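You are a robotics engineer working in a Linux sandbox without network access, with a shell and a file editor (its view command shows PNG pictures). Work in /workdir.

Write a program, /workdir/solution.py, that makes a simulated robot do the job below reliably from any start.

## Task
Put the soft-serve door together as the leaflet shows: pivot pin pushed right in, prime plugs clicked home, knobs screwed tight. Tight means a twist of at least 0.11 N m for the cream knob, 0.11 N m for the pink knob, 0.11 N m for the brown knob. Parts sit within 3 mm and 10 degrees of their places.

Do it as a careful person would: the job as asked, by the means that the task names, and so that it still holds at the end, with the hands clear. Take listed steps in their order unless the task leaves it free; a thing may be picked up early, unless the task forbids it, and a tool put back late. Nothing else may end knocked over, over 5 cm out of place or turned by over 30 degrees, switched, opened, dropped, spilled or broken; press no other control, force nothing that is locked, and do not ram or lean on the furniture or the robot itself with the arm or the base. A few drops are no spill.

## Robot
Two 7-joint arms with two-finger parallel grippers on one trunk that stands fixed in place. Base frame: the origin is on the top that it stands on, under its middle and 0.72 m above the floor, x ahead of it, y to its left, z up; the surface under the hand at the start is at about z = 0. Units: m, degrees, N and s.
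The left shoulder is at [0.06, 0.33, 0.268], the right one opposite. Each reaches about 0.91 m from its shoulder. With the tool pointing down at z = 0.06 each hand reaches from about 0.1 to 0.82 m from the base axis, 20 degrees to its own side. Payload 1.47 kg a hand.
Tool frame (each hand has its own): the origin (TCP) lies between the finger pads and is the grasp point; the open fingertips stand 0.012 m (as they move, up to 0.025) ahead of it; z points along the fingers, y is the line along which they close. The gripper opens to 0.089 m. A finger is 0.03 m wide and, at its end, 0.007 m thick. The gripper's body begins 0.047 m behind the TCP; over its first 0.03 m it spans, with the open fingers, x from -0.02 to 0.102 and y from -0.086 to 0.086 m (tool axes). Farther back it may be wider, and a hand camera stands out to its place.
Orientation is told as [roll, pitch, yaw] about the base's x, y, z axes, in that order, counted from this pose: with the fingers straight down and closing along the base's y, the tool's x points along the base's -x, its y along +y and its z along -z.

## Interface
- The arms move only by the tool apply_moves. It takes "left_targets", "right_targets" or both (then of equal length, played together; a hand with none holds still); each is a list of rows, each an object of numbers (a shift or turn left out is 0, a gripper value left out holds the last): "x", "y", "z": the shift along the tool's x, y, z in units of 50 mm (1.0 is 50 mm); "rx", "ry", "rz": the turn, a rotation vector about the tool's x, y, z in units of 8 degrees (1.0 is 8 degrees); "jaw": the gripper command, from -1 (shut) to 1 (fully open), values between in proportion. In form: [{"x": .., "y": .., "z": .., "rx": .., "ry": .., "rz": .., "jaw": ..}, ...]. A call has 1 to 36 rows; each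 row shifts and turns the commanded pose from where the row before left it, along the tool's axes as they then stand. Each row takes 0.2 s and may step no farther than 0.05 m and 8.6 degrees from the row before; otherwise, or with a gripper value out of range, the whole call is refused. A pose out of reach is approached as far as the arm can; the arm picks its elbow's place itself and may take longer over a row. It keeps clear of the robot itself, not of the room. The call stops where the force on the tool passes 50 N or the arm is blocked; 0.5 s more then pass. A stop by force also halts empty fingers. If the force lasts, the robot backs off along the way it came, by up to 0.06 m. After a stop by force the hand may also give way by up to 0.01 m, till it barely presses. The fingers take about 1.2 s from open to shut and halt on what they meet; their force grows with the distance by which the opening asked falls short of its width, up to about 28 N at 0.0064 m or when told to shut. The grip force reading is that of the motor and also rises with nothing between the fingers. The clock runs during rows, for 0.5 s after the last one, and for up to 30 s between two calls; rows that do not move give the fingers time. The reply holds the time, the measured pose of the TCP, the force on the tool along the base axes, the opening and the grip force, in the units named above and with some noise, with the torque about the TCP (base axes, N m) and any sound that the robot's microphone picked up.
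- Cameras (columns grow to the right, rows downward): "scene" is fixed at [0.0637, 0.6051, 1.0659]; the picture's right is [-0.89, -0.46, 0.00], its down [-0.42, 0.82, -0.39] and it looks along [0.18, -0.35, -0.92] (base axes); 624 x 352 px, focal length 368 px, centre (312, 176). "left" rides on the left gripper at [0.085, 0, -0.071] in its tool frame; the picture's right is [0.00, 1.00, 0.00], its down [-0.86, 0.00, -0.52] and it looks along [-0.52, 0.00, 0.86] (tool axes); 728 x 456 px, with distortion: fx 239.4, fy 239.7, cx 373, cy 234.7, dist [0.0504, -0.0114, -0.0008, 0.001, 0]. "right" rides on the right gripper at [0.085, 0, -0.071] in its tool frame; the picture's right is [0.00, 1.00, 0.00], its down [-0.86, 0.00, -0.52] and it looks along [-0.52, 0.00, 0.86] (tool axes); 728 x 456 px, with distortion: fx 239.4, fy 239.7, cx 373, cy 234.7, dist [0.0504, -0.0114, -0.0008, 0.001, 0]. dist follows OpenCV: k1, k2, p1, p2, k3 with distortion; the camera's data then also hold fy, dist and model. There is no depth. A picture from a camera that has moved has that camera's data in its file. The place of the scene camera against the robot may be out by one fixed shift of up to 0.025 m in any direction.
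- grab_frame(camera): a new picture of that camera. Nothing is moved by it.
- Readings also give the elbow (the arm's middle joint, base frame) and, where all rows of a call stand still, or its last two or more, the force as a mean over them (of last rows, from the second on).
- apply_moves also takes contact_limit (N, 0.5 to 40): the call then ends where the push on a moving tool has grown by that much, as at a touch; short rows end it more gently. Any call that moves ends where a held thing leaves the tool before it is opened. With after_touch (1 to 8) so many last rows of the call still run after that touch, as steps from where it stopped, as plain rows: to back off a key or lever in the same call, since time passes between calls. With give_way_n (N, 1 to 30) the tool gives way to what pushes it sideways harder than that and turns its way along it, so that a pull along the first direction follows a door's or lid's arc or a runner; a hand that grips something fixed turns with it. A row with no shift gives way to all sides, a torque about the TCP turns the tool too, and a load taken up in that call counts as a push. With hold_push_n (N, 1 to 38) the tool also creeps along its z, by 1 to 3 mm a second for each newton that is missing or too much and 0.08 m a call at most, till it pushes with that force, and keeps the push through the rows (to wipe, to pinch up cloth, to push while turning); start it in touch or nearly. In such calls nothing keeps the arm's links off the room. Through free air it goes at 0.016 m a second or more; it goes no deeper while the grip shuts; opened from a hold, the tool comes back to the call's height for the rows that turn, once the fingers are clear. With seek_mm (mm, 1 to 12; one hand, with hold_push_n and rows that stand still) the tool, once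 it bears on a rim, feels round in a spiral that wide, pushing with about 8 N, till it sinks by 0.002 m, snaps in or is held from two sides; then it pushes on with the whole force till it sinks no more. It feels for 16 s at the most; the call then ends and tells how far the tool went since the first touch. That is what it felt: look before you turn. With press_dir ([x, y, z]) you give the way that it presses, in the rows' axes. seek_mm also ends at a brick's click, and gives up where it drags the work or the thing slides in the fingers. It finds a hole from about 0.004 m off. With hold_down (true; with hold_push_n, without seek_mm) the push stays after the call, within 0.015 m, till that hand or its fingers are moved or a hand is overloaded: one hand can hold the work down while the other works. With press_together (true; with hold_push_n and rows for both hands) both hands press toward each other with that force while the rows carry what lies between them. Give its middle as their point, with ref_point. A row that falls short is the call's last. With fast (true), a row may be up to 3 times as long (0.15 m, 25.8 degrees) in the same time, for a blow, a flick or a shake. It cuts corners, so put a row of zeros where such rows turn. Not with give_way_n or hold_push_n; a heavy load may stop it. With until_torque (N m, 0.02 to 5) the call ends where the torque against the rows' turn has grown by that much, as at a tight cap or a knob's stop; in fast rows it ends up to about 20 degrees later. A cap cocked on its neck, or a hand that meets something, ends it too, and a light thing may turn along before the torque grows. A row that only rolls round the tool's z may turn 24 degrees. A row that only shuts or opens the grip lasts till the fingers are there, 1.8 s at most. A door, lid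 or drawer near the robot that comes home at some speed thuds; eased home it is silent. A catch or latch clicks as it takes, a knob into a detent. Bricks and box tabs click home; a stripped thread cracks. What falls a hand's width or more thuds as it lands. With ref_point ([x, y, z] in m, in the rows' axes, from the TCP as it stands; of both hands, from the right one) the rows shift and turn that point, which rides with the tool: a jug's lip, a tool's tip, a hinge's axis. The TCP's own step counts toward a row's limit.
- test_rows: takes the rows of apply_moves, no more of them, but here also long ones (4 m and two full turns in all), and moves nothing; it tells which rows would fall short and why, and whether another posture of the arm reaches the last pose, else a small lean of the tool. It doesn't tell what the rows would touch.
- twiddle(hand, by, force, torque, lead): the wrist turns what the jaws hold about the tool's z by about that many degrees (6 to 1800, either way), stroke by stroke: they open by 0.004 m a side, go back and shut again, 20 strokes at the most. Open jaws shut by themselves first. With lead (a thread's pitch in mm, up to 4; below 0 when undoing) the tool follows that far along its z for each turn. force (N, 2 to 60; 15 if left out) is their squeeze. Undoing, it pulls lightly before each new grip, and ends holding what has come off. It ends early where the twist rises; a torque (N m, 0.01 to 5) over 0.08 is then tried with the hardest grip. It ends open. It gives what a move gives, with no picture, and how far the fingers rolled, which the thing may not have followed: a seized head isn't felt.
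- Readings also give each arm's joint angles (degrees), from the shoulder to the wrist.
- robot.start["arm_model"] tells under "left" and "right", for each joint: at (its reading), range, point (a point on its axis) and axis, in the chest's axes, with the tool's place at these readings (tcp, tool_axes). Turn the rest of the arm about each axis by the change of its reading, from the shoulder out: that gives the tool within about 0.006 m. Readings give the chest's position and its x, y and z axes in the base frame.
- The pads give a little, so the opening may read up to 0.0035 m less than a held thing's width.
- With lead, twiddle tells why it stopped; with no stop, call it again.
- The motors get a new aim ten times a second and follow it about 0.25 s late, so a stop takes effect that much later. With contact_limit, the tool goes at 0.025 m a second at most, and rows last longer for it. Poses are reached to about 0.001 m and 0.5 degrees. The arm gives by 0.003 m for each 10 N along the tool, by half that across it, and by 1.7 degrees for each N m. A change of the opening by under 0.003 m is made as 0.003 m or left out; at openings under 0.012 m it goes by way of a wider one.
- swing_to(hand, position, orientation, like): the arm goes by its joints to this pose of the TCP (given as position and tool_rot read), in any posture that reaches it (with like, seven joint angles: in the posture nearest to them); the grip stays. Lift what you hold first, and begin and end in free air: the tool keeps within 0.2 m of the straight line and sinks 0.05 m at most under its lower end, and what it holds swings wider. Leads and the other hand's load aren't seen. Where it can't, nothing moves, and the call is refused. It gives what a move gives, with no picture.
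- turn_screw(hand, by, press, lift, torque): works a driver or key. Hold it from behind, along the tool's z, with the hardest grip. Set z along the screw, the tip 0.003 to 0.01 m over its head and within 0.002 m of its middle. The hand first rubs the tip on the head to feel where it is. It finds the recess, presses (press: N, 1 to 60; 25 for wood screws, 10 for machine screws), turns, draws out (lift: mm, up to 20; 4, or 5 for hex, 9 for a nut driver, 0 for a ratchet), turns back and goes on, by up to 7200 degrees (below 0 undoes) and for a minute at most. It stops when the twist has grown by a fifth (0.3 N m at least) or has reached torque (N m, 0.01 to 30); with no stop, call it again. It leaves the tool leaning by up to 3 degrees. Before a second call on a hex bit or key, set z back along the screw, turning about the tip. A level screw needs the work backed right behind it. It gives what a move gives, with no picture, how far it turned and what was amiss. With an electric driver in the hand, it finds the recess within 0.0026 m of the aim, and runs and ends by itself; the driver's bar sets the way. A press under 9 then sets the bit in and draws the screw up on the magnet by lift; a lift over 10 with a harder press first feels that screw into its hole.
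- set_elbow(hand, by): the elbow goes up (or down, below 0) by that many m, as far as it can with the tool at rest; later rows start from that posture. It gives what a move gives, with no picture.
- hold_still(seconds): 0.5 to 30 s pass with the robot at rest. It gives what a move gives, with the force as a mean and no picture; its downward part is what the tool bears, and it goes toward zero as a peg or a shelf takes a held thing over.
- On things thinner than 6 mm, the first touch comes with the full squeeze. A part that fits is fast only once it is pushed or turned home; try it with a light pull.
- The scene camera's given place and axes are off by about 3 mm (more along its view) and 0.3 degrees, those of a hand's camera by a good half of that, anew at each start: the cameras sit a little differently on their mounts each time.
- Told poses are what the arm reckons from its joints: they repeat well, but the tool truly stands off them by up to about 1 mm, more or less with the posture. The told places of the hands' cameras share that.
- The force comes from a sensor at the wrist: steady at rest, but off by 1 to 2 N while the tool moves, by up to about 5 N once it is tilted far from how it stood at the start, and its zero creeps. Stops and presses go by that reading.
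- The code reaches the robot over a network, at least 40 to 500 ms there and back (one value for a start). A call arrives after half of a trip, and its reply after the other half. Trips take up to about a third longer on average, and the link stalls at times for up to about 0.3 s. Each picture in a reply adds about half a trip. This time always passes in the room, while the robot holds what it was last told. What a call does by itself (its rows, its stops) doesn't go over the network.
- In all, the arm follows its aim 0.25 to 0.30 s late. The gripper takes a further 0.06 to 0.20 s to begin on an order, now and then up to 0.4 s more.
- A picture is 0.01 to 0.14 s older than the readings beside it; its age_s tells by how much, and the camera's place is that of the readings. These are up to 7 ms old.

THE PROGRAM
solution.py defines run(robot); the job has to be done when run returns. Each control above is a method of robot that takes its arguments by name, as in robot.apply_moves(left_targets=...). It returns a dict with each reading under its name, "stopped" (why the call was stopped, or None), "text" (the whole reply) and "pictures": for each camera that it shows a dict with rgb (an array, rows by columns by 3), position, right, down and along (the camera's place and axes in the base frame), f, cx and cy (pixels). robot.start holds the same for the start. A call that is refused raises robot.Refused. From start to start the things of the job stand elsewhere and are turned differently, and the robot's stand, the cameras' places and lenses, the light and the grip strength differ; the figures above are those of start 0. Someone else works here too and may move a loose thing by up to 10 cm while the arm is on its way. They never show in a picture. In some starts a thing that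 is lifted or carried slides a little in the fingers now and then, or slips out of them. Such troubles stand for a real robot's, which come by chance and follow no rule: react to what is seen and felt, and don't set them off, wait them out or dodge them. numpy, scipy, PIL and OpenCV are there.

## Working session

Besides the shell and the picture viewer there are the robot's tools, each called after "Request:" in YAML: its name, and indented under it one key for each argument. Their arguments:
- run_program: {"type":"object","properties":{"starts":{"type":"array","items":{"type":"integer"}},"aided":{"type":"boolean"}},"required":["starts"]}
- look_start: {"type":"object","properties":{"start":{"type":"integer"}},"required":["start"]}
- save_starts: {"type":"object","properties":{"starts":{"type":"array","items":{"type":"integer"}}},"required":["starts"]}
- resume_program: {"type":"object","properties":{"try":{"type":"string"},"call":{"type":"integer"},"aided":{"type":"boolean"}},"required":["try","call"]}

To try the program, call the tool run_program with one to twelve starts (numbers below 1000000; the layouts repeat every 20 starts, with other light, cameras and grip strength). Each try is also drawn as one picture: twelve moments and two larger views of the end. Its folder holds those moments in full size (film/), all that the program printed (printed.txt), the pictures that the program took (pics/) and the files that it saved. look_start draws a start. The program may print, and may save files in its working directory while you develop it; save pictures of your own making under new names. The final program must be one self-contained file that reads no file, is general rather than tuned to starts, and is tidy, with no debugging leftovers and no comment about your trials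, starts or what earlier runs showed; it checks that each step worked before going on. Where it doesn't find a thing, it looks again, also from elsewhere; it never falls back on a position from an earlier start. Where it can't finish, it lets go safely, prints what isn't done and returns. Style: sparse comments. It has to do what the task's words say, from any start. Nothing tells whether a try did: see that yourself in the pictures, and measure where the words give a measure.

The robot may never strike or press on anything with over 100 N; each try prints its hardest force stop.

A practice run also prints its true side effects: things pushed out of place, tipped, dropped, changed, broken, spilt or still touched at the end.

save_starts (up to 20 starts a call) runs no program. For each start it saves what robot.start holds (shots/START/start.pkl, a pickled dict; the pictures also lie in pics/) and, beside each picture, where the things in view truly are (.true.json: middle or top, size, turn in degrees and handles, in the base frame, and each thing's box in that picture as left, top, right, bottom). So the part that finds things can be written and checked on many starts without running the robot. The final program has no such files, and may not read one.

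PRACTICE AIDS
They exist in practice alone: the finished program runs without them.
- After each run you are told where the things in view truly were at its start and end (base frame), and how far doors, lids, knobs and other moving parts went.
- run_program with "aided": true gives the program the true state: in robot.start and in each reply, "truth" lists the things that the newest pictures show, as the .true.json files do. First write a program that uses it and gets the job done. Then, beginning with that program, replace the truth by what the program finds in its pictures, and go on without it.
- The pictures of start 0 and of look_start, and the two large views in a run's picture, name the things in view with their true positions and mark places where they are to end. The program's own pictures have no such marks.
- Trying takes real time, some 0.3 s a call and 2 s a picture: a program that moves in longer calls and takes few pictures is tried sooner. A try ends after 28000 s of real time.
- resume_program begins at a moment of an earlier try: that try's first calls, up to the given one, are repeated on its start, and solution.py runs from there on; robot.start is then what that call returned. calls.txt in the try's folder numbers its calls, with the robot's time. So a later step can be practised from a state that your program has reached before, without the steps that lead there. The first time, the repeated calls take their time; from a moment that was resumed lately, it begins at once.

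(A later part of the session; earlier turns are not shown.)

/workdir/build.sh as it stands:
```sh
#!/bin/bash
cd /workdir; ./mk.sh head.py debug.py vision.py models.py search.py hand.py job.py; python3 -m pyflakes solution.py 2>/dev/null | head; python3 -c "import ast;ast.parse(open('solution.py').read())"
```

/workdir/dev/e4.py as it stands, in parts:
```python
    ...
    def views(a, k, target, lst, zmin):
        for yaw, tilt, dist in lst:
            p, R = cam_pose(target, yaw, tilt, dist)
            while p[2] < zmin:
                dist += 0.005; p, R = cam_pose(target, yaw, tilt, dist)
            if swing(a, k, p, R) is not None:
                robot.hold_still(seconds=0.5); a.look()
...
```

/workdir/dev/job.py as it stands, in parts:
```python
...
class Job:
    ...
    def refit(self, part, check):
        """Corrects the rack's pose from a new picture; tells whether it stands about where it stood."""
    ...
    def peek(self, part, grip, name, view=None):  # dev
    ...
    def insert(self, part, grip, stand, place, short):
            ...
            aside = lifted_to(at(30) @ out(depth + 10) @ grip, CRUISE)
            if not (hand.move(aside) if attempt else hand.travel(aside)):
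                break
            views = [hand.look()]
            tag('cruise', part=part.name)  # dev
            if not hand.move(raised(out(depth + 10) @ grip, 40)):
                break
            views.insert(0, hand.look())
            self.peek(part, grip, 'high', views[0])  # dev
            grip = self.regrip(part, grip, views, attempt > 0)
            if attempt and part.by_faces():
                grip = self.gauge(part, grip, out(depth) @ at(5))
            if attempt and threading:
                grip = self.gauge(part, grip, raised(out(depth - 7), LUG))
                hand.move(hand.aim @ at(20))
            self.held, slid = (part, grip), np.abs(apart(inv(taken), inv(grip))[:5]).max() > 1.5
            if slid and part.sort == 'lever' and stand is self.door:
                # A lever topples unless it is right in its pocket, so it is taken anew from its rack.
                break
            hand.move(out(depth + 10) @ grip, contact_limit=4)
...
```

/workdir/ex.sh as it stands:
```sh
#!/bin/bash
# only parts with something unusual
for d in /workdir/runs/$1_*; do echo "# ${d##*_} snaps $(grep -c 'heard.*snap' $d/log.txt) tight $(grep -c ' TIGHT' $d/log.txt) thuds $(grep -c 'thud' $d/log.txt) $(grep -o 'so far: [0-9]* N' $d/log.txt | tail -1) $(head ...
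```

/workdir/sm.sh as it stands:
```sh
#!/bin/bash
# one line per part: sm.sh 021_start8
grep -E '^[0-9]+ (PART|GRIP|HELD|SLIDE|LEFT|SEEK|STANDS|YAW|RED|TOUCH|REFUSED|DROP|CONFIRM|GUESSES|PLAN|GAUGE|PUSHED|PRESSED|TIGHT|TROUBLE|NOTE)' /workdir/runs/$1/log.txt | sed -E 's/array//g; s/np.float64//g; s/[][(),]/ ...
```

```bash
cd /workdir; cat dev/hand.py dev/head.py
```

```text
class Trouble(Exception):
    """A step did not go as planned."""


class Lost(Trouble):
    """A part is not where it should be."""


class Stuck(Trouble):
    """The part in the fingers does not go in."""


class Hand:
    """One arm with its gripper and camera."""

    def __init__(self, robot, side):
        self.robot, self.side = robot, side
        model = robot.start['arm_model'][side]
        chest = np.array(robot.start['chest position'])
        self.zero, self.limits = np.array(model['at']), np.array(model['range'])
        self.pivots = np.array(model['point']) + chest
        self.axes = np.array(model['axis']) / np.linalg.norm(model['axis'], axis=1)[:, None]
        self.rest = pose(np.array(model['tcp']) + chest)
        self.rest[:3, :3] = np.array(model['tool_axes']).T
        self.base = self.pivots[0, :2]
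        self.trim, self.knocks = np.eye(4), 0
        self.note(robot.start)
        self.aim = self.pose

    def note(self, reply):
        self.pose = pose(reply[self.side + '_position'])
        self.pose[:3, :3] = Rotation.from_euler('xyz', reply[self.side + '_tool_rot'], degrees=True).as_matrix() @ DOWN[:3, :3]
        self.opening, self.squeeze = reply[self.side + '_opening'] / MM, reply[self.side + '_grip_force']
        self.stopped, self.text = reply.get('stopped'), reply.get('text', '')
        self.slipped = 'left the tool' in (self.stopped or '')
        note(self, reply)  # dev
        if self.slipped:
            self.aim = self.pose
            if self.squeeze < 0.6 or self.opening < 1:
                raise Lost('it slipped out of the fingers')
        if 'passed its limit' in (self.stopped or ''):
            self.aim, self.knocks = self.pose, self.knocks + 1
            if self.knocks > 3:
                raise Trouble('the arm keeps running into something')

    def holds(self, width):
        return self.squeeze > 0.6 and abs(self.opening - width) < 2.5

    def chain(self, joints):
        T, points, axes = np.eye(4), [], []
        for p, a, angle in zip(self.pivots, self.axes, joints - self.zero):
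            points.append(carry(T, p))
            axes.append(T[:3, :3] @ a)
            T = T @ pose(p, a * angle) @ pose(-p)
        return T @ self.rest, np.array(points), np.array(axes)

    def posture(self, goal):
        """Joint angles that reach the goal with the elbow upright."""
        out = goal[:2, 3] - self.base
        q = np.array([np.degrees(np.arctan2(out[1], out[0])) * self.axes[0, 2], -10, 0, 110, 0, 80, 0.0])
        q[6] = apart(self.chain(q)[0], goal)[3:] @ (self.rest[:3, :3].T @ self.axes[6])
        free = [0, 1, 3, 4, 5, 6]
        for _ in range(60):
            T, points, axes = self.chain(q)
            miss = np.r_[goal[:3, 3] - T[:3, 3], 0.3 * T[:3, :3] @ np.radians(apart(T, goal)[3:])]
            if np.linalg.norm(miss) < 2e-4:
                break
            J = np.vstack([np.cross(axes, T[:3, 3] - points).T, 0.3 * axes.T])[:, free]
            step = np.degrees(np.linalg.solve(J.T @ J + 1e-4 * np.eye(6), J.T @ miss))
            q[free] += step * min(1, 15 / np.abs(step).max())
        q[6] = (q[6] + 180) % 360 - 180
        return q

    def reaches(self, goal):
        q = self.posture(goal)
        margin = np.array([5, 5, 5, 2.5, 5, 5, 9])
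        camera = carry(goal, (0.1, 0, -0.06))[:2]
        return (np.all((q > self.limits[:, 0] + margin) & (q < self.limits[:, 1] - margin))
                and np.abs(apart(self.chain(q)[0], goal)).max() < 1 and np.linalg.norm(camera - self.base) > 0.17)

    def forearm(self, goal):
        """Points along the middle of the forearm and the wrist when the tool is at the goal."""
        elbow, wrist, _, flange = self.chain(self.posture(goal))[1][3:]
        return np.r_[np.linspace(elbow, wrist, 12), np.linspace(wrist, flange, 5)]

    def swing(self, goal):
        angles = Rotation.from_matrix((goal @ DOWN)[:3, :3]).as_euler('xyz', degrees=True)
        try:
            self.note(self.robot.swing_to(hand=self.side, position=goal[:3, 3].tolist(), orientation=angles.tolist(),
                                          like=self.posture(goal).tolist()))
        except self.robot.Refused:
            log('REFUSED', brief(goal))  # dev
            return False
        self.aim = self.pose if self.stopped else goal
        return self.swing(goal) if self.slipped else not self.stopped

    def rows(self, goal, step=45):
        way = apart(self.aim, goal)
        n = min(36, int(max(np.linalg.norm(way[:3]) / step, np.linalg.norm(way[3:]) / 8)) + 1)
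        poses = [self.aim @ nudge(way * i / n) for i in range(n + 1)]
        return [dict(zip(('x', 'y', 'z', 'rx', 'ry', 'rz'), (apart(a, b) / (50, 50, 50, 8, 8, 8)).tolist()))
                for a, b in zip(poses, poses[1:])]

    def play(self, rows, **options):
        self.note(self.robot.apply_moves(**{self.side + '_targets': rows}, **options))

    def can_move(self, goal):
        return 'fall short' not in self.robot.test_rows(**{self.side + '_targets': self.rows(goal)})['text']

    def move(self, goal, step=45, **options):
        """Goes in a straight line, by step mm a row at most; tells whether it got there."""
        start, way = self.aim, apart(self.aim, goal)
        self.play(self.rows(goal, step), **options)
        if self.slipped:
            return self.move(goal, step, **options)
        if not self.stopped and 'out of reach' not in self.text:
            self.aim = goal
            return True
        if "row's line" in self.text:
            self.aim = start @ nudge(way * (apart(start, self.pose)[:3] @ way[:3]) / max(way[:3] @ way[:3], 1e-6))
        else:
            self.aim = self.pose
        return False

    def seek(self, direction, push):
        """Feels round for the opening while pushing along a direction of the base frame."""
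        self.play([{}] * 3, hold_push_n=push, seek_mm=3, press_dir=(self.aim[:3, :3].T @ direction).tolist())
        self.aim = self.pose

    def caught(self):
        """Whether something keeps the held part from being lifted."""
        start = self.aim
        free = self.move(raised(start, 5), 1, contact_limit=3)
        self.move(start)
        return not free

    def lean_on(self, force):
        """Pushes along the tool for a moment, giving way to the sides."""
        self.play([{}] * 6, hold_push_n=force, give_way_n=3)
        self.aim = self.pose

    def rise(self):
        if height(self.aim) < CRUISE - 5:
            self.move(lifted_to(self.aim, CRUISE))

    def travel(self, goal):
        """Goes up, across and down to the goal; tells whether it got there."""
        self.rise()
        if not self.swing(lifted_to(goal, max(CRUISE, height(goal)))):
            return False
        return height(goal) >= CRUISE or (self.can_move(goal) and self.move(goal))

    def jaws(self, width):
        self.play([{'jaw': float(np.clip(width / 44.4 - 1, -1, 1))}])
        if self.slipped:
            self.jaws(width)
        elif self.stopped:
            self.aim = self.pose

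    def set_down(self, lowest, opening):
        """Lowers what the fingers hold till it bears on something, and lets go."""
        self.move(lifted_to(self.aim, lowest), 1.5, contact_limit=2)
        self.jaws(opening)

    def look(self):
        reply = self.robot.grab_frame(camera=self.side)
        seen(self, reply)  # dev
        return View(reply['pictures'][self.side], self.pose[:3, 3], self.opening, self.trim)
"""Puts the soft-serve door together, working from the hand cameras' pictures."""
import math
from contextlib import suppress
from dataclasses import dataclass, replace
from functools import lru_cache
from itertools import islice, product

import cv2
import numpy as np
from scipy.spatial.transform import Rotation
```

```bash
cd /workdir; cp dev/job.py dev/job_v7.py; python3 - <<'E'
s=open('dev/job.py').read()
s=s.replace("""            self.peek(part, grip, 'high', views[0])  # dev
            grip = self.regrip""","""            self.peek(part, grip, 'high', views[0])  # dev
            if stand is part.rack and self.refit(part, False):
                frame = stand.frame
            grip = self.regrip""")
open('dev/job.py','w').write(s)
E
./build.sh
```

```text
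(no output)
```

Request:
run_program:
  starts: [136,137,138,139,140,141,142,143,144,145,146,147]

```text
start 136: the program ran to its end; ended at 1461 s after 727 calls; force stops 0; side effects: none; picture: runs/056_start136/film.png
truly, at the start (base frame, m): spout seal middle [0.324, 0.097, 0.021], turned -90.0 degrees; spout liner middle [0.241, 0.121, 0.052], turned -94.0 degrees; draw valve middle [0.186, 0.125, 0.048], turned -94.0 degrees; draw lever middle [0.238, -0.515, 0.042], turned -89.0 degrees; spout seal middle [0.324, 0.042, 0.021], turned -90.0 degrees; spout liner middle [0.237, 0.066, 0.052], turned -94.0 degrees; draw valve middle [0.182, 0.07, 0.048], turned -94.0 degrees; draw lever middle [0.239, -0.57, 0.042], turned -89.0 degrees; spout seal middle [0.323, -0.013, 0.021], turned -90.0 degrees; spout liner middle [0.233, 0.011, 0.052], turned -94.0 degrees; draw valve middle [0.178, 0.015, 0.048], turned -94.0 degrees; draw lever middle [0.239, -0.625, 0.042], turned -89.0 degrees; pivot pin middle [0.348, -0.571, 0.032], turned 15.0 degrees; vanilla card middle [0.169, -0.611, 0.045], turned -89.0 degrees; chocolate card middle [0.168, -0.531, 0.045], turned -89.0 degrees; cream knob middle [0.293, -0.569, 0.039], turned -89.0 degrees
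truly, at the end (base frame, m): spout seal middle [0.236, -0.195, 0.124], turned -91.0 degrees; spout liner middle [0.235, -0.195, 0.091], turned -92.0 degrees; draw valve middle [0.236, -0.196, 0.122], turned -92.0 degrees; draw lever middle [0.219, -0.195, 0.173], turned -92.0 degrees; spout seal middle [0.236, -0.25, 0.124], turned -90.0 degrees; spout liner middle [0.235, -0.251, 0.091], turned -91.0 degrees; draw valve middle [0.236, -0.251, 0.122], turned -92.0 degrees; draw lever middle [0.218, -0.251, 0.173], turned -92.0 degrees; spout seal middle [0.236, -0.305, 0.124], turned -90.0 degrees; spout liner middle [0.235, -0.306, 0.091], turned -90.0 degrees; draw valve middle [0.235, -0.306, 0.122], turned -94.0 degrees; draw lever middle [0.218, -0.306, 0.173], turned -93.0 degrees; pivot pin middle [0.203, -0.264, 0.147], turned 2.0 degrees; vanilla card middle [0.278, -0.195, 0.152], turned -90.0 degrees; chocolate card middle [0.278, -0.306, 0.152], turned -90.0 degrees; cream knob middle [0.203, -0.195, 0.221], turned -92.0 degrees

start 137: the program ran to its end; ended at 1505 s after 739 calls; force stops 0; side effects: none; picture: runs/056_start137/film.png
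truly, at the start (base frame, m): spout seal middle [0.344, 0.533, 0.021], turned -102.0 degrees; spout liner middle [0.157, 0.58, 0.052], turned -92.0 degrees; draw valve middle [0.102, 0.581, 0.048], turned -92.0 degrees; draw lever middle [0.246, 0.003, 0.042], turned -101.0 degrees; spout seal middle [0.333, 0.479, 0.021], turned -102.0 degrees; spout liner middle [0.155, 0.525, 0.052], turned -92.0 degrees; draw valve middle [0.1, 0.526, 0.048], turned -92.0 degrees; draw lever middle [0.235, -0.051, 0.042], turned -101.0 degrees; spout seal middle [0.321, 0.425, 0.021], turned -102.0 degrees; spout liner middle [0.154, 0.47, 0.052], turned -92.0 degrees; draw valve middle [0.099, 0.471, 0.048], turned -92.0 degrees; draw lever middle [0.225, -0.105, 0.042], turned -101.0 degrees; pivot pin middle [0.343, -0.075, 0.032], turned 3.0 degrees; cream knob middle [0.289, -0.061, 0.039], turned -101.0 degrees; pink knob middle [0.279, -0.116, 0.039], turned -101.0 degrees; brown knob middle [0.299, -0.007, 0.039], turned -101.0 degrees
truly, at the end (base frame, m): spout seal middle [0.236, 0.305, 0.124], turned -91.0 degrees; spout liner middle [0.236, 0.305, 0.091], turned -90.0 degrees; draw valve middle [0.236, 0.304, 0.122], turned -92.0 degrees; draw lever middle [0.219, 0.305, 0.173], turned -91.0 degrees; spout seal middle [0.236, 0.249, 0.124], turned -84.0 degrees; spout liner middle [0.236, 0.25, 0.091], turned -85.0 degrees; draw valve middle [0.235, 0.249, 0.122], turned -94.0 degrees; draw lever middle [0.219, 0.249, 0.173], turned -92.0 degrees; spout seal middle [0.236, 0.194, 0.124], turned -105.0 degrees; spout liner middle [0.236, 0.194, 0.091], turned -121.0 degrees; draw valve middle [0.236, 0.194, 0.122], turned -91.0 degrees; draw lever middle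 [0.219, 0.195, 0.173], turned -92.0 degrees; pivot pin middle [0.203, 0.236, 0.147], turned 178.0 degrees; vanilla card middle [0.278, 0.304, 0.152], turned -90.0 degrees; chocolate card middle [0.279, 0.195, 0.152], turned -90.0 degrees; cream knob middle [0.203, 0.305, 0.221], turned -91.0 degrees

start 138: the program ran to its end; ended at 1634 s after 736 calls; force stops 0; side effects: none; picture: runs/056_start138/film.png
truly, at the start (base frame, m): spout seal middle [0.353, 0.582, 0.021], turned -104.0 degrees; spout liner middle [0.123, 0.602, 0.052], turned -73.0 degrees; draw valve middle [0.07, 0.587, 0.048], turned -73.0 degrees; draw lever middle [0.266, 0.025, 0.042], turned -95.0 degrees; spout seal middle [0.339, 0.529, 0.021], turned -104.0 degrees; spout liner middle [0.138, 0.55, 0.052], turned -73.0 degrees; draw valve middle [0.086, 0.534, 0.048], turned -73.0 degrees; draw lever middle [0.261, -0.03, 0.042], turned -95.0 degrees; spout seal middle [0.326, 0.476, 0.021], turned -104.0 degrees; spout liner middle [0.154, 0.497, 0.052], turned -73.0 degrees; draw valve middle [0.101, 0.481, 0.048], turned -73.0 degrees; draw lever middle [0.256, -0.084, 0.042], turned -95.0 degrees; pivot pin middle [0.37, -0.043, 0.032], turned 8.0 degrees; vanilla card middle [0.187, -0.063, 0.045], turned -95.0 degrees; chocolate card middle [0.195, 0.017, 0.045], turned -95.0 degrees; cream knob middle [0.315, -0.035, 0.039], turned -95.0 degrees
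truly, at the end (base frame, m): spout seal middle [0.236, 0.305, 0.124], turned -90.0 degrees; spout liner middle [0.236, 0.305, 0.091], turned -90.0 degrees; draw valve middle [0.236, 0.304, 0.122], turned -94.0 degrees; draw lever middle [0.219, 0.305, 0.173], turned -90.0 degrees; spout seal middle [0.236, 0.25, 0.124], turned -92.0 degrees; spout liner middle [0.236, 0.25, 0.091], turned -92.0 degrees; draw valve middle [0.236, 0.249, 0.122], turned -93.0 degrees; draw lever middle [0.219, 0.25, 0.173], turned -92.0 degrees; spout liner middle [0.235, 0.195, 0.091], turned -77.0 degrees; draw valve middle [0.236, 0.194, 0.122], turned -94.0 degrees; draw lever middle [0.219, 0.195, 0.173], turned -90.0 degrees; pivot pin middle [0.203, 0.237, 0.147], turned 177.0 degrees; vanilla card middle [0.278, 0.305, 0.152], turned -90.0 degrees; chocolate card middle [0.278, 0.194, 0.152], turned -90.0 degrees; cream knob middle [0.203, 0.305, 0.221], turned -90.0 degrees; pink knob middle [0.203, 0.25, 0.221], turned -92.0 degrees

start 139: the program ran to its end; ended at 1615 s after 816 calls; force stops 0; side effects: none; picture: runs/056_start139/film.png
truly, at the start (base frame, m): spout seal middle [0.432, 0.09, 0.021], turned -101.0 degrees; spout liner middle [0.232, 0.055, 0.052], turned -96.0 degrees; draw valve middle [0.178, 0.061, 0.048], turned -96.0 degrees; draw lever middle [0.107, -0.527, 0.042], turned -70.0 degrees; spout seal middle [0.421, 0.036, 0.021], turned -101.0 degrees; spout liner middle [0.226, 0.0, 0.052], turned -96.0 degrees; draw valve middle [0.172, 0.006, 0.048], turned -96.0 degrees; draw lever middle [0.126, -0.579, 0.042], turned -70.0 degrees; spout seal middle [0.411, -0.018, 0.021], turned -101.0 degrees; spout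 liner middle [0.22, -0.055, 0.052], turned -96.0 degrees; draw valve middle [0.166, -0.049, 0.048], turned -96.0 degrees; draw lever middle [0.144, -0.63, 0.042], turned -70.0 degrees; pivot pin middle [0.23, -0.545, 0.032], turned 34.0 degrees; vanilla card middle [0.073, -0.64, 0.045], turned -70.0 degrees; chocolate card middle [0.046, -0.565, 0.045], turned -70.0 degrees; cream knob middle [0.177, -0.56, 0.039], turned -70.0 degrees
truly, at the end (base frame, m): spout seal middle [0.236, -0.195, 0.124], turned -94.0 degrees; spout liner middle [0.235, -0.195, 0.091], turned -92.0 degrees; draw valve middle [0.236, -0.196, 0.122], turned -93.0 degrees; draw lever middle [0.219, -0.195, 0.173], turned -90.0 degrees; spout seal middle [0.235, -0.25, 0.124], turned -90.0 degrees; spout liner middle [0.235, -0.25, 0.091], turned -91.0 degrees; draw valve middle [0.236, -0.251, 0.122], turned -92.0 degrees; draw lever middle [0.218, -0.25, 0.173], turned -91.0 degrees; spout seal middle [0.235, -0.305, 0.124], turned -90.0 degrees; spout liner middle [0.235, -0.306, 0.091], turned -90.0 degrees; draw valve middle [0.236, -0.306, 0.122], turned -93.0 degrees; draw lever middle [0.218, -0.306, 0.173], turned -92.0 degrees; pivot pin middle [0.203, -0.264, 0.147], turned 2.0 degrees; vanilla card middle [0.278, -0.195, 0.152], turned -90.0 degrees; chocolate card middle [0.278, -0.305, 0.152], turned -90.0 degrees; cream knob middle [0.203, -0.195, 0.221], turned -91.0 degrees

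start 140: the program ran to its end; ended at 1458 s after 743 calls; force stops 0; side effects: none; picture: runs/056_start140/film.png
truly, at the start (base frame, m): spout seal middle [0.327, 0.568, 0.021], turned -91.0 degrees; spout liner middle [0.169, 0.601, 0.052], turned -69.0 degrees; draw valve middle [0.117, 0.581, 0.048], turned -69.0 degrees; draw lever middle [0.22, 0.016, 0.042], turned -111.0 degrees; spout seal middle [0.326, 0.513, 0.021], turned -91.0 degrees; spout liner middle [0.189, 0.55, 0.052], turned -69.0 degrees; draw valve middle [0.137, 0.53, 0.048], turned -69.0 degrees; draw lever middle [0.2, -0.035, 0.042], turned -111.0 degrees; spout seal middle [0.325, 0.458, 0.021], turned -91.0 degrees; spout liner middle [0.208, 0.499, 0.052], turned -69.0 degrees; draw valve middle [0.157, 0.479, 0.048], turned -69.0 degrees; pivot pin middle [0.302, -0.077, 0.032], turned -7.0 degrees; cream knob middle [0.251, -0.055, 0.039], turned -111.0 degrees; pink knob middle [0.232, -0.106, 0.039], turned -111.0 degrees; brown knob middle [0.271, -0.003, 0.039], turned -111.0 degrees; prime plug middle [0.081, 0.538, 0.039], turned -69.0 degrees
truly, at the end (base frame, m): spout seal middle [0.236, 0.305, 0.124], turned -89.0 degrees; spout liner middle [0.235, 0.305, 0.091], turned -83.0 degrees; draw valve middle [0.235, 0.304, 0.122], turned -94.0 degrees; draw lever middle [0.219, 0.305, 0.173], turned -92.0 degrees; spout seal middle [0.235, 0.249, 0.124], turned -86.0 degrees; spout liner middle [0.235, 0.25, 0.091], turned -87.0 degrees; draw valve middle [0.236, 0.249, 0.122], turned -94.0 degrees; draw lever middle [0.219, 0.249, 0.173], turned -93.0 degrees; spout liner middle [0.236, 0.195, 0.091], turned -77.0 degrees; draw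 valve middle [0.236, 0.194, 0.122], turned -94.0 degrees; draw lever middle [0.219, 0.195, 0.173], turned -92.0 degrees; pivot pin middle [0.203, 0.237, 0.147], turned 4.0 degrees; vanilla card middle [0.278, 0.304, 0.152], turned -90.0 degrees; chocolate card middle [0.278, 0.194, 0.152], turned -90.0 degrees; cream knob middle [0.203, 0.305, 0.221], turned -92.0 degrees; pink knob middle [0.203, 0.25, 0.221], turned -92.0 degrees

start 141: the program ran to its end; ended at 1521 s after 733 calls; force stops 0; side effects: none; picture: runs/056_start141/film.png
truly, at the start (base frame, m): spout seal middle [0.327, 0.556, 0.021], turned -109.0 degrees; spout liner middle [0.108, 0.602, 0.052], turned -76.0 degrees; draw valve middle [0.055, 0.589, 0.048], turned -76.0 degrees; draw lever middle [0.201, 0.009, 0.042], turned -77.0 degrees; spout seal middle [0.309, 0.504, 0.021], turned -109.0 degrees; spout liner middle [0.121, 0.549, 0.052], turned -76.0 degrees; draw valve middle [0.067, 0.536, 0.048], turned -76.0 degrees; draw lever middle [0.213, -0.044, 0.042], turned -77.0 degrees; spout seal middle [0.291, 0.452, 0.021], turned -109.0 degrees; spout liner middle [0.134, 0.495, 0.052], turned -76.0 degrees; draw valve middle [0.08, 0.482, 0.048], turned -76.0 degrees; draw lever middle [0.225, -0.098, 0.042], turned -77.0 degrees; pivot pin middle [0.321, -0.023, 0.032], turned 26.0 degrees; vanilla card middle [0.153, -0.099, 0.045], turned -77.0 degrees; chocolate card middle [0.136, -0.021, 0.045], turned -77.0 degrees; cream knob middle [0.266, -0.032, 0.039], turned -77.0 degrees
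truly, at the end (base frame, m): spout seal middle [0.236, 0.304, 0.124], turned -92.0 degrees; spout liner middle [0.236, 0.305, 0.091], turned -92.0 degrees; draw valve middle [0.236, 0.304, 0.122], turned -93.0 degrees; draw lever middle [0.219, 0.305, 0.173], turned -91.0 degrees; spout seal middle [0.235, 0.249, 0.124], turned -91.0 degrees; spout liner middle [0.236, 0.249, 0.091], turned -90.0 degrees; draw valve middle [0.236, 0.249, 0.122], turned -93.0 degrees; draw lever middle [0.219, 0.249, 0.173], turned -93.0 degrees; spout liner middle [0.236, 0.195, 0.091], turned -92.0 degrees; draw valve middle [0.236, 0.194, 0.122], turned -92.0 degrees; draw lever middle [0.219, 0.195, 0.173], turned -91.0 degrees; pivot pin middle [0.203, 0.235, 0.147], turned 10.0 degrees; vanilla card middle [0.278, 0.305, 0.152], turned -90.0 degrees; chocolate card middle [0.278, 0.195, 0.152], turned -90.0 degrees; cream knob middle [0.203, 0.305, 0.221], turned -90.0 degrees; pink knob middle [0.203, 0.25, 0.221], turned -92.0 degrees

start 142: the program ran to its end; ended at 1566 s after 736 calls; force stops 0; side effects: none; picture: runs/056_start142/film.png
truly, at the start (base frame, m): spout seal middle [0.232, 0.609, 0.021], turned -89.0 degrees; spout liner middle [0.119, 0.59, 0.052], turned -83.0 degrees; draw valve middle [0.065, 0.584, 0.048], turned -83.0 degrees; draw lever middle [0.213, -0.021, 0.042], turned -115.0 degrees; spout seal middle [0.233, 0.554, 0.021], turned -89.0 degrees; spout liner middle [0.126, 0.536, 0.052], turned -83.0 degrees; draw valve middle [0.071, 0.529, 0.048], turned -83.0 degrees; draw lever middle [0.19, -0.071, 0.042], turned -115.0 degrees; spout seal middle [0.233, 0.499, 0.021], turned -89.0 degrees; spout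 liner middle [0.133, 0.481, 0.052], turned -83.0 degrees; draw valve middle [0.078, 0.475, 0.048], turned -83.0 degrees; draw lever middle [0.166, -0.121, 0.042], turned -115.0 degrees; pivot pin middle [0.287, -0.121, 0.032], turned -12.0 degrees; chocolate card middle [0.143, -0.005, 0.045], turned -115.0 degrees; cream knob middle [0.239, -0.095, 0.039], turned -115.0 degrees; pink knob middle [0.215, -0.144, 0.039], turned -115.0 degrees
truly, at the end (base frame, m): spout seal middle [0.236, 0.305, 0.124], turned -93.0 degrees; spout liner middle [0.236, 0.305, 0.091], turned -92.0 degrees; draw valve middle [0.236, 0.304, 0.122], turned -93.0 degrees; draw lever middle [0.219, 0.305, 0.173], turned -90.0 degrees; spout seal middle [0.235, 0.249, 0.124], turned -90.0 degrees; spout liner middle [0.235, 0.249, 0.091], turned -89.0 degrees; draw valve middle [0.236, 0.249, 0.122], turned -92.0 degrees; draw lever middle [0.219, 0.249, 0.173], turned -92.0 degrees; spout seal middle [0.236, 0.195, 0.124], turned -89.0 degrees; spout liner middle [0.236, 0.194, 0.091], turned -121.0 degrees; draw valve middle [0.236, 0.194, 0.122], turned -91.0 degrees; draw lever middle [0.219, 0.195, 0.173], turned -91.0 degrees; pivot pin middle [0.203, 0.236, 0.147], turned 173.0 degrees; vanilla card middle [0.278, 0.305, 0.152], turned -90.0 degrees; chocolate card middle [0.278, 0.195, 0.152], turned -90.0 degrees; cream knob middle [0.203, 0.305, 0.221], turned -101.0 degrees

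start 143: the program ran to its end; ended at 2208 s after 1306 calls; force stops 0; side effects: none; picture: runs/056_start143/film.png
truly, at the start (base frame, m): spout seal middle [0.344, 0.632, 0.021], turned -114.0 degrees; spout liner middle [0.194, 0.575, 0.052], turned -108.0 degrees; draw valve middle [0.142, 0.592, 0.048], turned -108.0 degrees; draw lever middle [0.167, -0.015, 0.042], turned -75.0 degrees; spout seal middle [0.321, 0.582, 0.021], turned -114.0 degrees; spout liner middle [0.177, 0.523, 0.052], turned -108.0 degrees; draw valve middle [0.125, 0.54, 0.048], turned -108.0 degrees; draw lever middle [0.181, -0.068, 0.042], turned -75.0 degrees; spout seal middle [0.298, 0.532, 0.021], turned -114.0 degrees; spout liner middle [0.16, 0.471, 0.052], turned -108.0 degrees; draw valve middle [0.108, 0.488, 0.048], turned -108.0 degrees; draw lever middle [0.196, -0.121, 0.042], turned -75.0 degrees; pivot pin middle [0.288, -0.042, 0.032], turned 29.0 degrees; vanilla card middle [0.124, -0.126, 0.045], turned -75.0 degrees; cream knob middle [0.234, -0.054, 0.039], turned -75.0 degrees; pink knob middle [0.249, -0.107, 0.039], turned -75.0 degrees
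truly, at the end (base frame, m): draw valve middle [0.235, 0.305, 0.122], turned -90.0 degrees; draw lever middle [0.219, 0.305, 0.173], turned -90.0 degrees; draw valve middle [0.236, 0.249, 0.122], turned -90.0 degrees; draw lever middle [0.219, 0.25, 0.173], turned -90.0 degrees; draw lever middle [0.505, 0.681, 0.007], turned -135.0 degrees; pivot pin middle [0.288, -0.042, 0.032], turned 29.0 degrees; vanilla card middle [0.124, -0.126, 0.045], turned -75.0 degrees; chocolate card middle [0.103, -0.049, 0.045], turned -75.0 degrees; cream knob middle [0.234, -0.054, 0.039], turned -75.0 degrees; pink knob middle [0.249, -0.107, 0.039], turned -75.0 degrees; brown knob middle [0.219, -0.001, 0.039], turned -75.0 degrees; prime plug middle [0.086, 0.582, 0.039], turned -108.0 degrees; prime plug middle [0.068, 0.529, 0.039], turned -108.0 degrees; door leaflet middle [0.498, 0.362, 0.133], turned -89.0 degrees
Stopped before the right lever was fitted: it was not found again.
Not done: right lever, pivot pin, vanilla card, chocolate card, left plug, right plug, cream knob, pink knob, brown knob

start 144: the program ran to its end; ended at 1463 s after 734 calls; force stops 0; side effects: none; picture: runs/056_start144/film.png
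truly, at the start (base frame, m): spout seal middle [0.328, 0.641, 0.021], turned -89.0 degrees; spout liner middle [0.184, 0.578, 0.052], turned -112.0 degrees; draw valve middle [0.133, 0.599, 0.048], turned -112.0 degrees; draw lever middle [0.17, 0.026, 0.042], turned -80.0 degrees; spout seal middle [0.329, 0.586, 0.021], turned -89.0 degrees; spout liner middle [0.164, 0.527, 0.052], turned -112.0 degrees; draw valve middle [0.113, 0.548, 0.048], turned -112.0 degrees; draw lever middle [0.179, -0.028, 0.042], turned -80.0 degrees; spout seal middle [0.33, 0.531, 0.021], turned -89.0 degrees; spout liner middle [0.143, 0.476, 0.052], turned -112.0 degrees; draw valve middle [0.092, 0.497, 0.048], turned -112.0 degrees; draw lever middle [0.188, -0.083, 0.042], turned -80.0 degrees; pivot pin middle [0.287, -0.013, 0.032], turned 23.0 degrees; cream knob middle [0.232, -0.019, 0.039], turned -80.0 degrees; pink knob middle [0.242, -0.074, 0.039], turned -80.0 degrees; brown knob middle [0.223, 0.035, 0.039], turned -80.0 degrees
truly, at the end (base frame, m): spout seal middle [0.236, 0.305, 0.124], turned -90.0 degrees; spout liner middle [0.236, 0.305, 0.091], turned -92.0 degrees; draw valve middle [0.236, 0.304, 0.122], turned -92.0 degrees; draw lever middle [0.219, 0.305, 0.173], turned -91.0 degrees; spout seal middle [0.236, 0.249, 0.124], turned -90.0 degrees; spout liner middle [0.236, 0.249, 0.091], turned -90.0 degrees; draw valve middle [0.236, 0.249, 0.122], turned -92.0 degrees; draw lever middle [0.219, 0.249, 0.173], turned -91.0 degrees; spout seal middle [0.236, 0.195, 0.124], turned -81.0 degrees; spout liner middle [0.236, 0.195, 0.091], turned -152.0 degrees; draw valve middle [0.236, 0.194, 0.122], turned -93.0 degrees; draw lever middle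 [0.219, 0.195, 0.173], turned -91.0 degrees; pivot pin middle [0.203, 0.237, 0.147], turned 180.0 degrees; vanilla card middle [0.278, 0.305, 0.152], turned -90.0 degrees; chocolate card middle [0.278, 0.194, 0.152], turned -90.0 degrees; cream knob middle [0.203, 0.305, 0.221], turned -90.0 degrees

start 145: the program ran to its end; ended at 1596 s after 774 calls; force stops 0; side effects: none; picture: runs/056_start145/film.png
truly, at the start (base frame, m): spout seal middle [0.384, 0.039, 0.021], turned -109.0 degrees; spout liner middle [0.215, 0.117, 0.052], turned -88.0 degrees; draw lever middle [0.192, -0.467, 0.042], turned -98.0 degrees; spout seal middle [0.366, -0.013, 0.021], turned -109.0 degrees; spout liner middle [0.217, 0.062, 0.052], turned -88.0 degrees; draw valve middle [0.162, 0.06, 0.048], turned -88.0 degrees; draw lever middle [0.184, -0.522, 0.042], turned -98.0 degrees; spout seal middle [0.348, -0.064, 0.021], turned -109.0 degrees; spout liner middle [0.219, 0.007, 0.052], turned -88.0 degrees; draw valve middle [0.164, 0.005, 0.048], turned -88.0 degrees; draw lever middle [0.176, -0.576, 0.042], turned -98.0 degrees; pivot pin middle [0.292, -0.541, 0.032], turned 5.0 degrees; vanilla card middle [0.108, -0.551, 0.045], turned -98.0 degrees; chocolate card middle [0.12, -0.472, 0.045], turned -98.0 degrees; cream knob middle [0.238, -0.53, 0.039], turned -98.0 degrees; pink knob middle [0.229, -0.584, 0.039], turned -98.0 degrees
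truly, at the end (base frame, m): spout seal middle [0.236, -0.195, 0.124], turned -4.0 degrees; spout liner middle [0.236, -0.195, 0.091], turned -93.0 degrees; draw valve middle [0.236, -0.196, 0.122], turned -93.0 degrees; draw lever middle [0.218, -0.196, 0.173], turned -92.0 degrees; spout seal middle [0.236, -0.25, 0.124], turned -91.0 degrees; spout liner middle [0.235, -0.251, 0.091], turned -86.0 degrees; draw valve middle [0.235, -0.251, 0.122], turned -94.0 degrees; draw lever middle [0.218, -0.25, 0.173], turned -92.0 degrees; spout seal middle [0.235, -0.305, 0.124], turned -88.0 degrees; spout liner middle [0.235, -0.305, 0.091], turned -84.0 degrees; draw valve middle [0.235, -0.305, 0.122], turned -93.0 degrees; draw lever middle [0.218, -0.305, 0.173], turned -90.0 degrees; pivot pin middle [0.203, -0.264, 0.147], turned 4.0 degrees; vanilla card middle [0.278, -0.195, 0.152], turned -90.0 degrees; chocolate card middle [0.278, -0.305, 0.152], turned -91.0 degrees; cream knob middle [0.203, -0.195, 0.221], turned -89.0 degrees

start 146: the program ran to its end; ended at 1638 s after 858 calls; force stops 0; side effects: none; picture: runs/056_start146/film.png
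truly, at the start (base frame, m): spout seal middle [0.275, 0.547, 0.021], turned -67.0 degrees; spout liner middle [0.164, 0.634, 0.052], turned -80.0 degrees; draw valve middle [0.11, 0.624, 0.048], turned -80.0 degrees; draw lever middle [0.165, 0.061, 0.042], turned -98.0 degrees; spout seal middle [0.296, 0.496, 0.021], turned -67.0 degrees; spout liner middle [0.174, 0.58, 0.052], turned -80.0 degrees; draw valve middle [0.119, 0.57, 0.048], turned -80.0 degrees; draw lever middle [0.157, 0.006, 0.042], turned -98.0 degrees; spout seal middle [0.318, 0.446, 0.021], turned -67.0 degrees; spout liner middle [0.183, 0.526, 0.052], turned -80.0 degrees; draw valve middle [0.129, 0.516, 0.048], turned -80.0 degrees; draw lever middle [0.149, -0.048, 0.042], turned -98.0 degrees; pivot pin middle [0.265, -0.012, 0.032], turned 6.0 degrees; vanilla card middle [0.081, -0.023, 0.045], turned -98.0 degrees; chocolate card middle [0.093, 0.056, 0.045], turned -98.0 degrees; cream knob middle [0.211, -0.001, 0.039], turned -98.0 degrees
truly, at the end (base frame, m): spout seal middle [0.236, 0.305, 0.124], turned -100.0 degrees; spout liner middle [0.236, 0.305, 0.091], turned -89.0 degrees; draw valve middle [0.236, 0.304, 0.122], turned -93.0 degrees; draw lever middle [0.219, 0.305, 0.173], turned -92.0 degrees; spout liner middle [0.236, 0.249, 0.091], turned -90.0 degrees; draw valve middle [0.236, 0.249, 0.122], turned -92.0 degrees; draw lever middle [0.219, 0.249, 0.173], turned -92.0 degrees; spout liner middle [0.236, 0.194, 0.091], turned -91.0 degrees; draw valve middle [0.236, 0.194, 0.122], turned -91.0 degrees; draw lever middle [0.219, 0.195, 0.173], turned -90.0 degrees; pivot pin middle [0.203, 0.236, 0.147], turned 180.0 degrees; vanilla card middle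 [0.278, 0.305, 0.152], turned -90.0 degrees; chocolate card middle [0.278, 0.195, 0.152], turned -90.0 degrees; cream knob middle [0.203, 0.305, 0.221], turned -96.0 degrees; pink knob middle [0.203, 0.25, 0.221], turned -98.0 degrees; brown knob middle [0.203, 0.195, 0.221], turned -90.0 degrees

start 147: the program ran to its end; ended at 1523 s after 742 calls; force stops 0; side effects: none; picture: runs/056_start147/film.png
truly, at the start (base frame, m): spout seal middle [0.377, 0.511, 0.021], turned -106.0 degrees; spout liner middle [0.223, 0.557, 0.052], turned -127.0 degrees; draw valve middle [0.18, 0.59, 0.048], turned -127.0 degrees; draw lever middle [0.194, -0.051, 0.042], turned -59.0 degrees; spout seal middle [0.362, 0.459, 0.021], turned -106.0 degrees; spout liner middle [0.19, 0.513, 0.052], turned -127.0 degrees; draw valve middle [0.146, 0.546, 0.048], turned -127.0 degrees; draw lever middle [0.222, -0.098, 0.042], turned -59.0 degrees; spout seal middle [0.347, 0.406, 0.021], turned -106.0 degrees; spout liner middle [0.157, 0.469, 0.052], turned -127.0 degrees; draw valve middle [0.113, 0.502, 0.048], turned -127.0 degrees; draw lever middle [0.251, -0.145, 0.042], turned -59.0 degrees; pivot pin middle [0.318, -0.043, 0.032], turned 45.0 degrees; cream knob middle [0.269, -0.069, 0.039], turned -59.0 degrees; pink knob middle [0.298, -0.116, 0.039], turned -59.0 degrees; brown knob middle [0.241, -0.022, 0.039], turned -59.0 degrees
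truly, at the end (base frame, m): spout seal middle [0.235, 0.305, 0.124], turned -91.0 degrees; spout liner middle [0.236, 0.305, 0.091], turned -77.0 degrees; draw valve middle [0.236, 0.304, 0.122], turned -94.0 degrees; draw lever middle [0.219, 0.305, 0.173], turned -91.0 degrees; spout seal middle [0.236, 0.249, 0.124], turned -91.0 degrees; spout liner middle [0.236, 0.249, 0.091], turned -92.0 degrees; draw valve middle [0.236, 0.249, 0.122], turned -93.0 degrees; draw lever middle [0.219, 0.25, 0.173], turned -92.0 degrees; spout seal middle [0.236, 0.194, 0.124], turned -91.0 degrees; spout liner middle [0.236, 0.195, 0.091], turned -151.0 degrees; draw valve middle [0.236, 0.194, 0.122], turned -93.0 degrees; draw lever middle [0.219, 0.195, 0.173], turned -91.0 degrees; pivot pin middle [0.203, 0.237, 0.147], turned 10.0 degrees; vanilla card middle [0.278, 0.305, 0.152], turned -90.0 degrees; chocolate card middle [0.278, 0.194, 0.152], turned -90.0 degrees; cream knob middle [0.203, 0.305, 0.221], turned -90.0 degrees
```

```bash
cd /workdir; W=1500 ./ex.sh 056; grep -n 'right lever' -A60 runs/056_start143/log.txt | cut -c1-200 | head -120
```

```text
# start136 snaps 2 tight 3 thuds 0  
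# start137 snaps 2 tight 3 thuds 0  
# start138 snaps 2 tight 3 thuds 0  
# start139 snaps 2 tight 3 thuds 0  
m lever:|SLIDE 0 0 0 0 0 -3.5 0.42 0.53|L 21.1|SEEK 3.5|SEEK 2.7|SLIDE sag 0 -9 85 58|SLIDE -5.7 -0.3 0.5 -0.6 9.5 0 0.44 0.55 0.49|SLIDE 0 0 0 0 0 -3.5 0.58 0.64|stuck|P home> 0 10|L 0.2|SEEK -0.3|C 0.77 125 -575 41 0 e|SLIDE 0 0 0 0 0 3 0.48 0.58 ok
p pin:|L 83.8|GAUGE 0.3 False ok
# start140 snaps 2 tight 3 thuds 0  
# start141 snaps 2 tight 3 thuds 0  
# start142 snaps 2 tight 3 thuds 0  
# start143 snaps 0 tight 0 thuds 3  Stopped before the right lever was fitted: it was not found again. 
r lever:|it slipped out of the fingers|C 0.72 209 -193 5 95 e|P lie 6 11 0 0|P lie 6 11 0 0|R|P lie 2.5 11 0 15|P lie 2.5 11 0 -15|P lie> 0 -15|C 0.71 466 637 6 95 e|P lie 6 11 0 0|P lie> 0 0|C 0.68 451 635 6 95 e|P home 2.5 11 -9 47|it slipped out of the fingers|C 0.18|G0.3|C 0.25|C 0.25|C 0.21|C 0.19|it was not found again|C 0.17|G0.4|C 0.22|C 0.25|C 0.21|C 0.2|C 0.61 481 641 23 94 e|P lie 6 11 0 -15|P lie> 0 -15|C 0.64 455 649 25 94 e|P lie 6 11 0 0|P lie> 0 0|C 0.66 454 650 23 95 e|P home 6 11 0 47|it slipped out of the fingers|C 0.18|G0.6|C 0.69 385 681 7 94 e|P lie 6 17 0 0|P lie> 0 0|it slipped out of the fingers|C 0.18|G0.5|C 0.25|C 0.22|C 0.0|C 0.26|C 0.19|C 0.77 445 664 5 95 e|P lie 6 17 0 0|P lie> 0 0|it slipped out of the fingers|C 0.17|G0.4|C 0.2|C 0.24|C 0.19|C 0.21|it was not found again|C 0.18|G0.5|C 0.19|C 0.24|C 0.32|R|C 0.0|C 0.31|C 0.21|C 0.19|C 0.0|it was not found again|C 0.19|G0.4|C 0.16|C 0.0|C 0.19|C 0.19|it was not found again|TROUBLE it was not found again|
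# start144 snaps 2 tight 3 thuds 0  
# start145 snaps 2 tight 3 thuds 1  
l seal:|it is not in the fingers|C 0.89 389 56 18 17 e|P home 6 19 0 0|P home> 0 17 ok
# start146 snaps 2 tight 3 thuds 0  
r lever:|SLIDE 0 0 0 0 0 5.5 0.44 0.54 ok
p pin:|it slipped out of the fingers|C 0.78 264 7 37 94 e|P home 6 6 0 0|P home> 0 -3|SLIDE 0 0 17 0 0 0 0.56 0.57|L 0.4|C 0.78 268 4 33 90 e|P home 6 6 0 0|P home> 0 0|L -0.5|C 0.79 266 -13 33 90 e ok
# start147 snaps 2 tight 3 thuds 0  
387:489 PART right lever
388-489 GRIP [ 0.   0.   0.  39.9  0.   0. ]
389-491     move<rise [203.2 249.7 330.7   0.    0.2 179.8] w 22.1 0.0 F [0.7, -0.4, -0.6] q [ 23 -64   3 144   3  99  24] 
390-494     swing<travel<approach [ 180.8 -126.3  329.9   -0.1   -0.  -164.6] w 22.1 0.0 F [0.3, -0.5, -0.1] q [ 73  -1   2 102   0  80  90] 
391-496     move<travel [ 181.  -125.7  145.4   -0.1   -0.1 -164.6] w 22.1 0.0 F [-0.2, -0.2, 0.5] q [ 71   6   4 124   0  50  91] 
392-497     jaws<approach [ 181.2 -125.7  144.6   -0.1   -0.  -164.6] w 24.7 0.2 F [0.2, -0.2, -0.1] q [ 71   6   4 124   0  50  91] 
393-497     picture 80
394-497 REFIT [-0.  -0.1 -0.1 -0.  -0.   0. ] [0.8, 674.0] [0.79, 235.0] at [ 181.  -125.9    5.6   15.4] None
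395-498     move<approach [ 181.2 -125.7  144.6   -0.1   -0.  -164.6] w 24.7 0.1 F [0.5, -0.4, 0.2] q [ 71   6   4 124   0  50  91] 
396-502     move<approach [ 181.3 -126.    82.    -0.1   -0.  -164.6] w 24.7 0.1 F [0.6, -0.5, -0.2] q [ 77  13  -2 127   1  40  90] 
397-502     picture 81
398-502 REFIT [ 0.1  0.2 -0.3 -0.   0.   0. ] [0.8, 517.0] [0.81, 216.0] at [ 181.1 -125.6    5.3   15.5] None
399-503     move<approach [ 181.4 -126.2   82.4    0.    -0.  -164.6] w 24.7 0.0 F [0.5, -0.5, -0.1] q [ 77  13  -2 127   1  40  90] 
400-505     move<approach [ 180.8 -126.    57.1   -0.1   -0.  -164.6] w 24.7 0.2 F [0.5, -0.4, -0.3] q [ 76  16  -1 128   1  36  90] 
401-507     jaws<take [ 180.8 -126.    57.2    0.    -0.  -164.6] w 10.9 28.1 F [0.4, -0.6, -0.3] q [ 76  16  -1 128   1  36  90] 
402-508     move<take [ 180.9 -125.5   74.2    0.    -0.  -164.6] w 10.9 28.4 F [0.4, -0.6, -1.2] q [ 76  14  -1 128   1  39  90] 
403-510     move<rise [ 181.5 -125.2  243.5    0.    -0.  -164.6] w 0.0 22.7 F [0.6, -0.2, -0.3] q [ 75   0   0 115   0  66  90] stopped in row 5 (left hand): the held thing left the tool; the command
404-510 NOTE it slipped out of the fingers
405-511     move<rise [ 181.7 -124.7  329.3    0.    -0.  -164.6] w 0.0 23.0 F [0.2, -0.2, -0.5] q [ 74  -2   1 102   0  80  90] 
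406-513     jaws<retrieve [ 181.7 -124.9  329.8    0.    -0.  -164.6] w 88.4 0.0 F [0.5, -0.5, -0.4] q [ 74  -2   1 102   0  80  90] 
407-515     swing<travel<refind [280.5 -73.1 330.    0.1  -0.1 179.7] w 88.4 0.0 F [0.0, -0.8, -0.4] q [ 67  -4  -5 105   0  79  61] 
408-515     picture 82
409-515 FIND lever rack [166.6 -73.5  -1.1  15.5] [(np.float64(0.86), 660), (np.float64(0.86), 660), (np.float64(0.86), 660)]
410-519     swing<travel<close_ups [ 181.3 -126.3  329.9   -0.1   -0.2   34.7] w 88.4 0.0 F [0.3, -0.7, -0.3] q [ 72  -1   3 102   0  80 -70] 
411-521     swing<travel<close_ups [166.  -68.4 329.9  -0.2  -0.2  34.8] w 88.4 0.0 F [0.6, -0.7, -0.1] q [ 71 -13   4 114   1  79 -71] 
412-522     move<travel [165.8 -68.5 200.    0.1  -0.3  34.8] w 88.4 0.1 F [0.5, -0.9, -0.3] q [ 70  -9   5 131   1  58 -71] 
413-522     picture 83
414-524     move<rise [166.  -68.3 329.8   0.   -0.   34.8] w 88.4 0.1 F [0.6, -0.7, -0.3] q [ 73 -13   2 114   0  79 -71] 
415-526     swing<travel<close_ups [ 181.3 -126.5  329.5    0.    -0.3  104.8] w 88.4 0.1 F [0.9, -0.6, -0.2] q [ 67  -1   8 102   0  80   0] 
416-528     move<travel [ 181.8 -126.8  141.1   -0.    -0.3  104.7] w 88.4 0.1 F [1.1, -0.6, 0.4] q [ 74   7   1 124   0  50   0] 
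417-528     picture 84
418-530     move<rise [ 181.1 -125.7  330.     0.     0.1  104.7] w 88.4 0.0 F [0.4, -0.4, -1.1] q [ 72  -2   4 102   0  79   0] 
419-533     swing<travel<close_ups [ 181.1 -126.   330.1    0.     0.1  175. ] w 88.4 0.1 F [0.2, -0.3, -0.7] q [ 69  -2   6 102   0  80  70] 
420-535     move<travel [ 182.  -125.9  140.7   -0.1   -0.   174.9] w 88.4 0.0 F [0.5, -0.2, -0.1] q [ 75   7   0 124   0  49  70] 
421-535     picture 85
422-535 CONFIRM 0.72 [ 209. -193.    5.] 95 e None
423-535 PLAN lie 6 11 [ 181. -192.   27.   -0.   -0. -146.] [11.  -4.5]
424-541     jaws<retrieve [ 181.1 -126.3  140.2    0.     0.1  174.9] w 20.3 0.1 F [0.4, -0.2, -0.2] q [ 75   7   0 124   0  49  70] 
425-542     move<rise [ 181.  -126.1  329.2    0.     0.1  174.9] w 20.3 0.0 F [0.6, 0.0, -0.5] q [ 73  -2   2 102   0  80  70] 
426-544     swing<travel<retrieve [ 181.6 -192.7  329.3   -0.1    0.1 -146.6] w 20.3 0.0 F [-0.1, -0.4, -0.5] q [ 74  12   3  86  -1  83 111] 
427-545     move<travel [ 181.6 -192.4  329.5   -0.1    0.1 -146.7] w 20.3 0.0 F [0.0, -0.7, -0.4] q [ 74  12   3  86  -1  83 111] 
428-545 PLAN lie 6 11 [ 181. -192.   27.    0.    0.   34.] [-11.   -4.5]
429-547     jaws<retrieve [ 181.6 -192.4  329.5   -0.1    0.1 -146.7] w 20.3 0.0 F [0.5, -0.8, -0.6] q [ 74  12   3  86  -1  83 111] 
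430-547 REFUSED [ 181.4 -192.2  330.     0.     0.    33.5]
431-547 PLAN lie 2.5 11 [ 186. -189.   29.    0.   15.   34.] [-11.   -4.5]
432-548     jaws<retrieve [ 181.6 -192.4  329.5   -0.1    0.1 -146.7] w 20.3 0.1 F [0.1, -0.5, -0.4] q [ 74  12   3  86  -1  83 111] 
433-553     swing<travel<retrieve [ 186.2 -189.6  329.8    0.1   15.1   33.8] w 20.3 0.1 F [0.4, -1.6, -1.1] q [ 66   7   4  93  14  76 -79] 
434-554     move<travel [ 186.1 -189.6  329.9    0.1   15.1   33.8] w 20.3 0.2 F [0.3, -1.1, -1.1] q [ 66   7   4  93  14  76 -79] 
435-554 PLAN lie 2.5 11 [ 186. -189.   29.   -0.  -15. -146.] [11.  -4.5]
436-555     jaws<retrieve [ 186.1 -189.6  329.9    0.1   15.1   33.8] w 20.3 0.1 F [0.0, -1.2, -1.3] q [ 66   7   4  93  14  76 -79] 
437-560     swing<travel<retrieve [ 186.2 -189.3  330.1    0.   -15.2 -146.5] w 20.3 0.0 F [0.0, -0.9, -0.8] q [ 70   7   0  93  15  76 100] 
438-561     move<travel [ 186.2 -189.2  330.1    0.   -15.1 -146.5] w 20.3 0.2 F [0.0, -0.9, -0.9] q [ 70   7   0  93  15  76 100] 
439-573     move<retrieve [ 186.  -188.9   49.1    0.   -15.2 -146.6] w 20.3 0.1 F [-0.1, -1.1, -0.9] q [ 68  25   5 117  22  36  88] 
440-577     move<retrieve [ 186.4 -188.8   28.7    0.   -15.1 -146.5] w 20.3 0.1 F [0.0, -1.2, -0.9] q [ 68  28   5 117  23  33  87] stopped in row 16 (left hand): CONTACT
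441-579     jaws<take [ 186.4 -188.8   28.5    0.   -15.2 -146.5] w 10.9 28.1 F [-0.1, -1.1, -1.5] q [ 68  28   5 117  23  33  87] 
442-580     move<take [ 186.6 -188.3   45.     0.   -15.2 -146.5] w 10.9 27.3 F [0.0, -0.7, -2.3] q [ 68  26   5 117  22  35  88] 
443-582     move<rise [ 186.7 -188.9  329.4    0.   -15.2 -146.5] w 10.9 27.9 F [0.1, -1.0, -2.0] q [ 66   7   4  94  15  76 101] 
444-586     swing<travel<<genexpr> [ 442.6  639.1  329.9   -0.2  -14.9 -139.9] w 10.4 27.6 F [0.4, -1.2, -1.7] q [-39  17   0  77   0 101   1] 
445-586 PLAN lie [ 443.  639.   38.    0.  -15. -140.]
446-598     move<put_away [ 443.3  638.8   48.1   -0.2  -14.9 -139.8] w 10.4 28.1 F [0.3, -0.7, -2.2] q [-38  29  -2 107   1  59   0] 
447-601     move<set_down [ 443.3  638.5   34.8   -0.2  -14.9 -139.8] w 10.4 27.5 F [-0.1, -0.7, -2.2] q [-37  30  -2 107   1  57   0] stopped in row 11 (left hand): CONTACT
```

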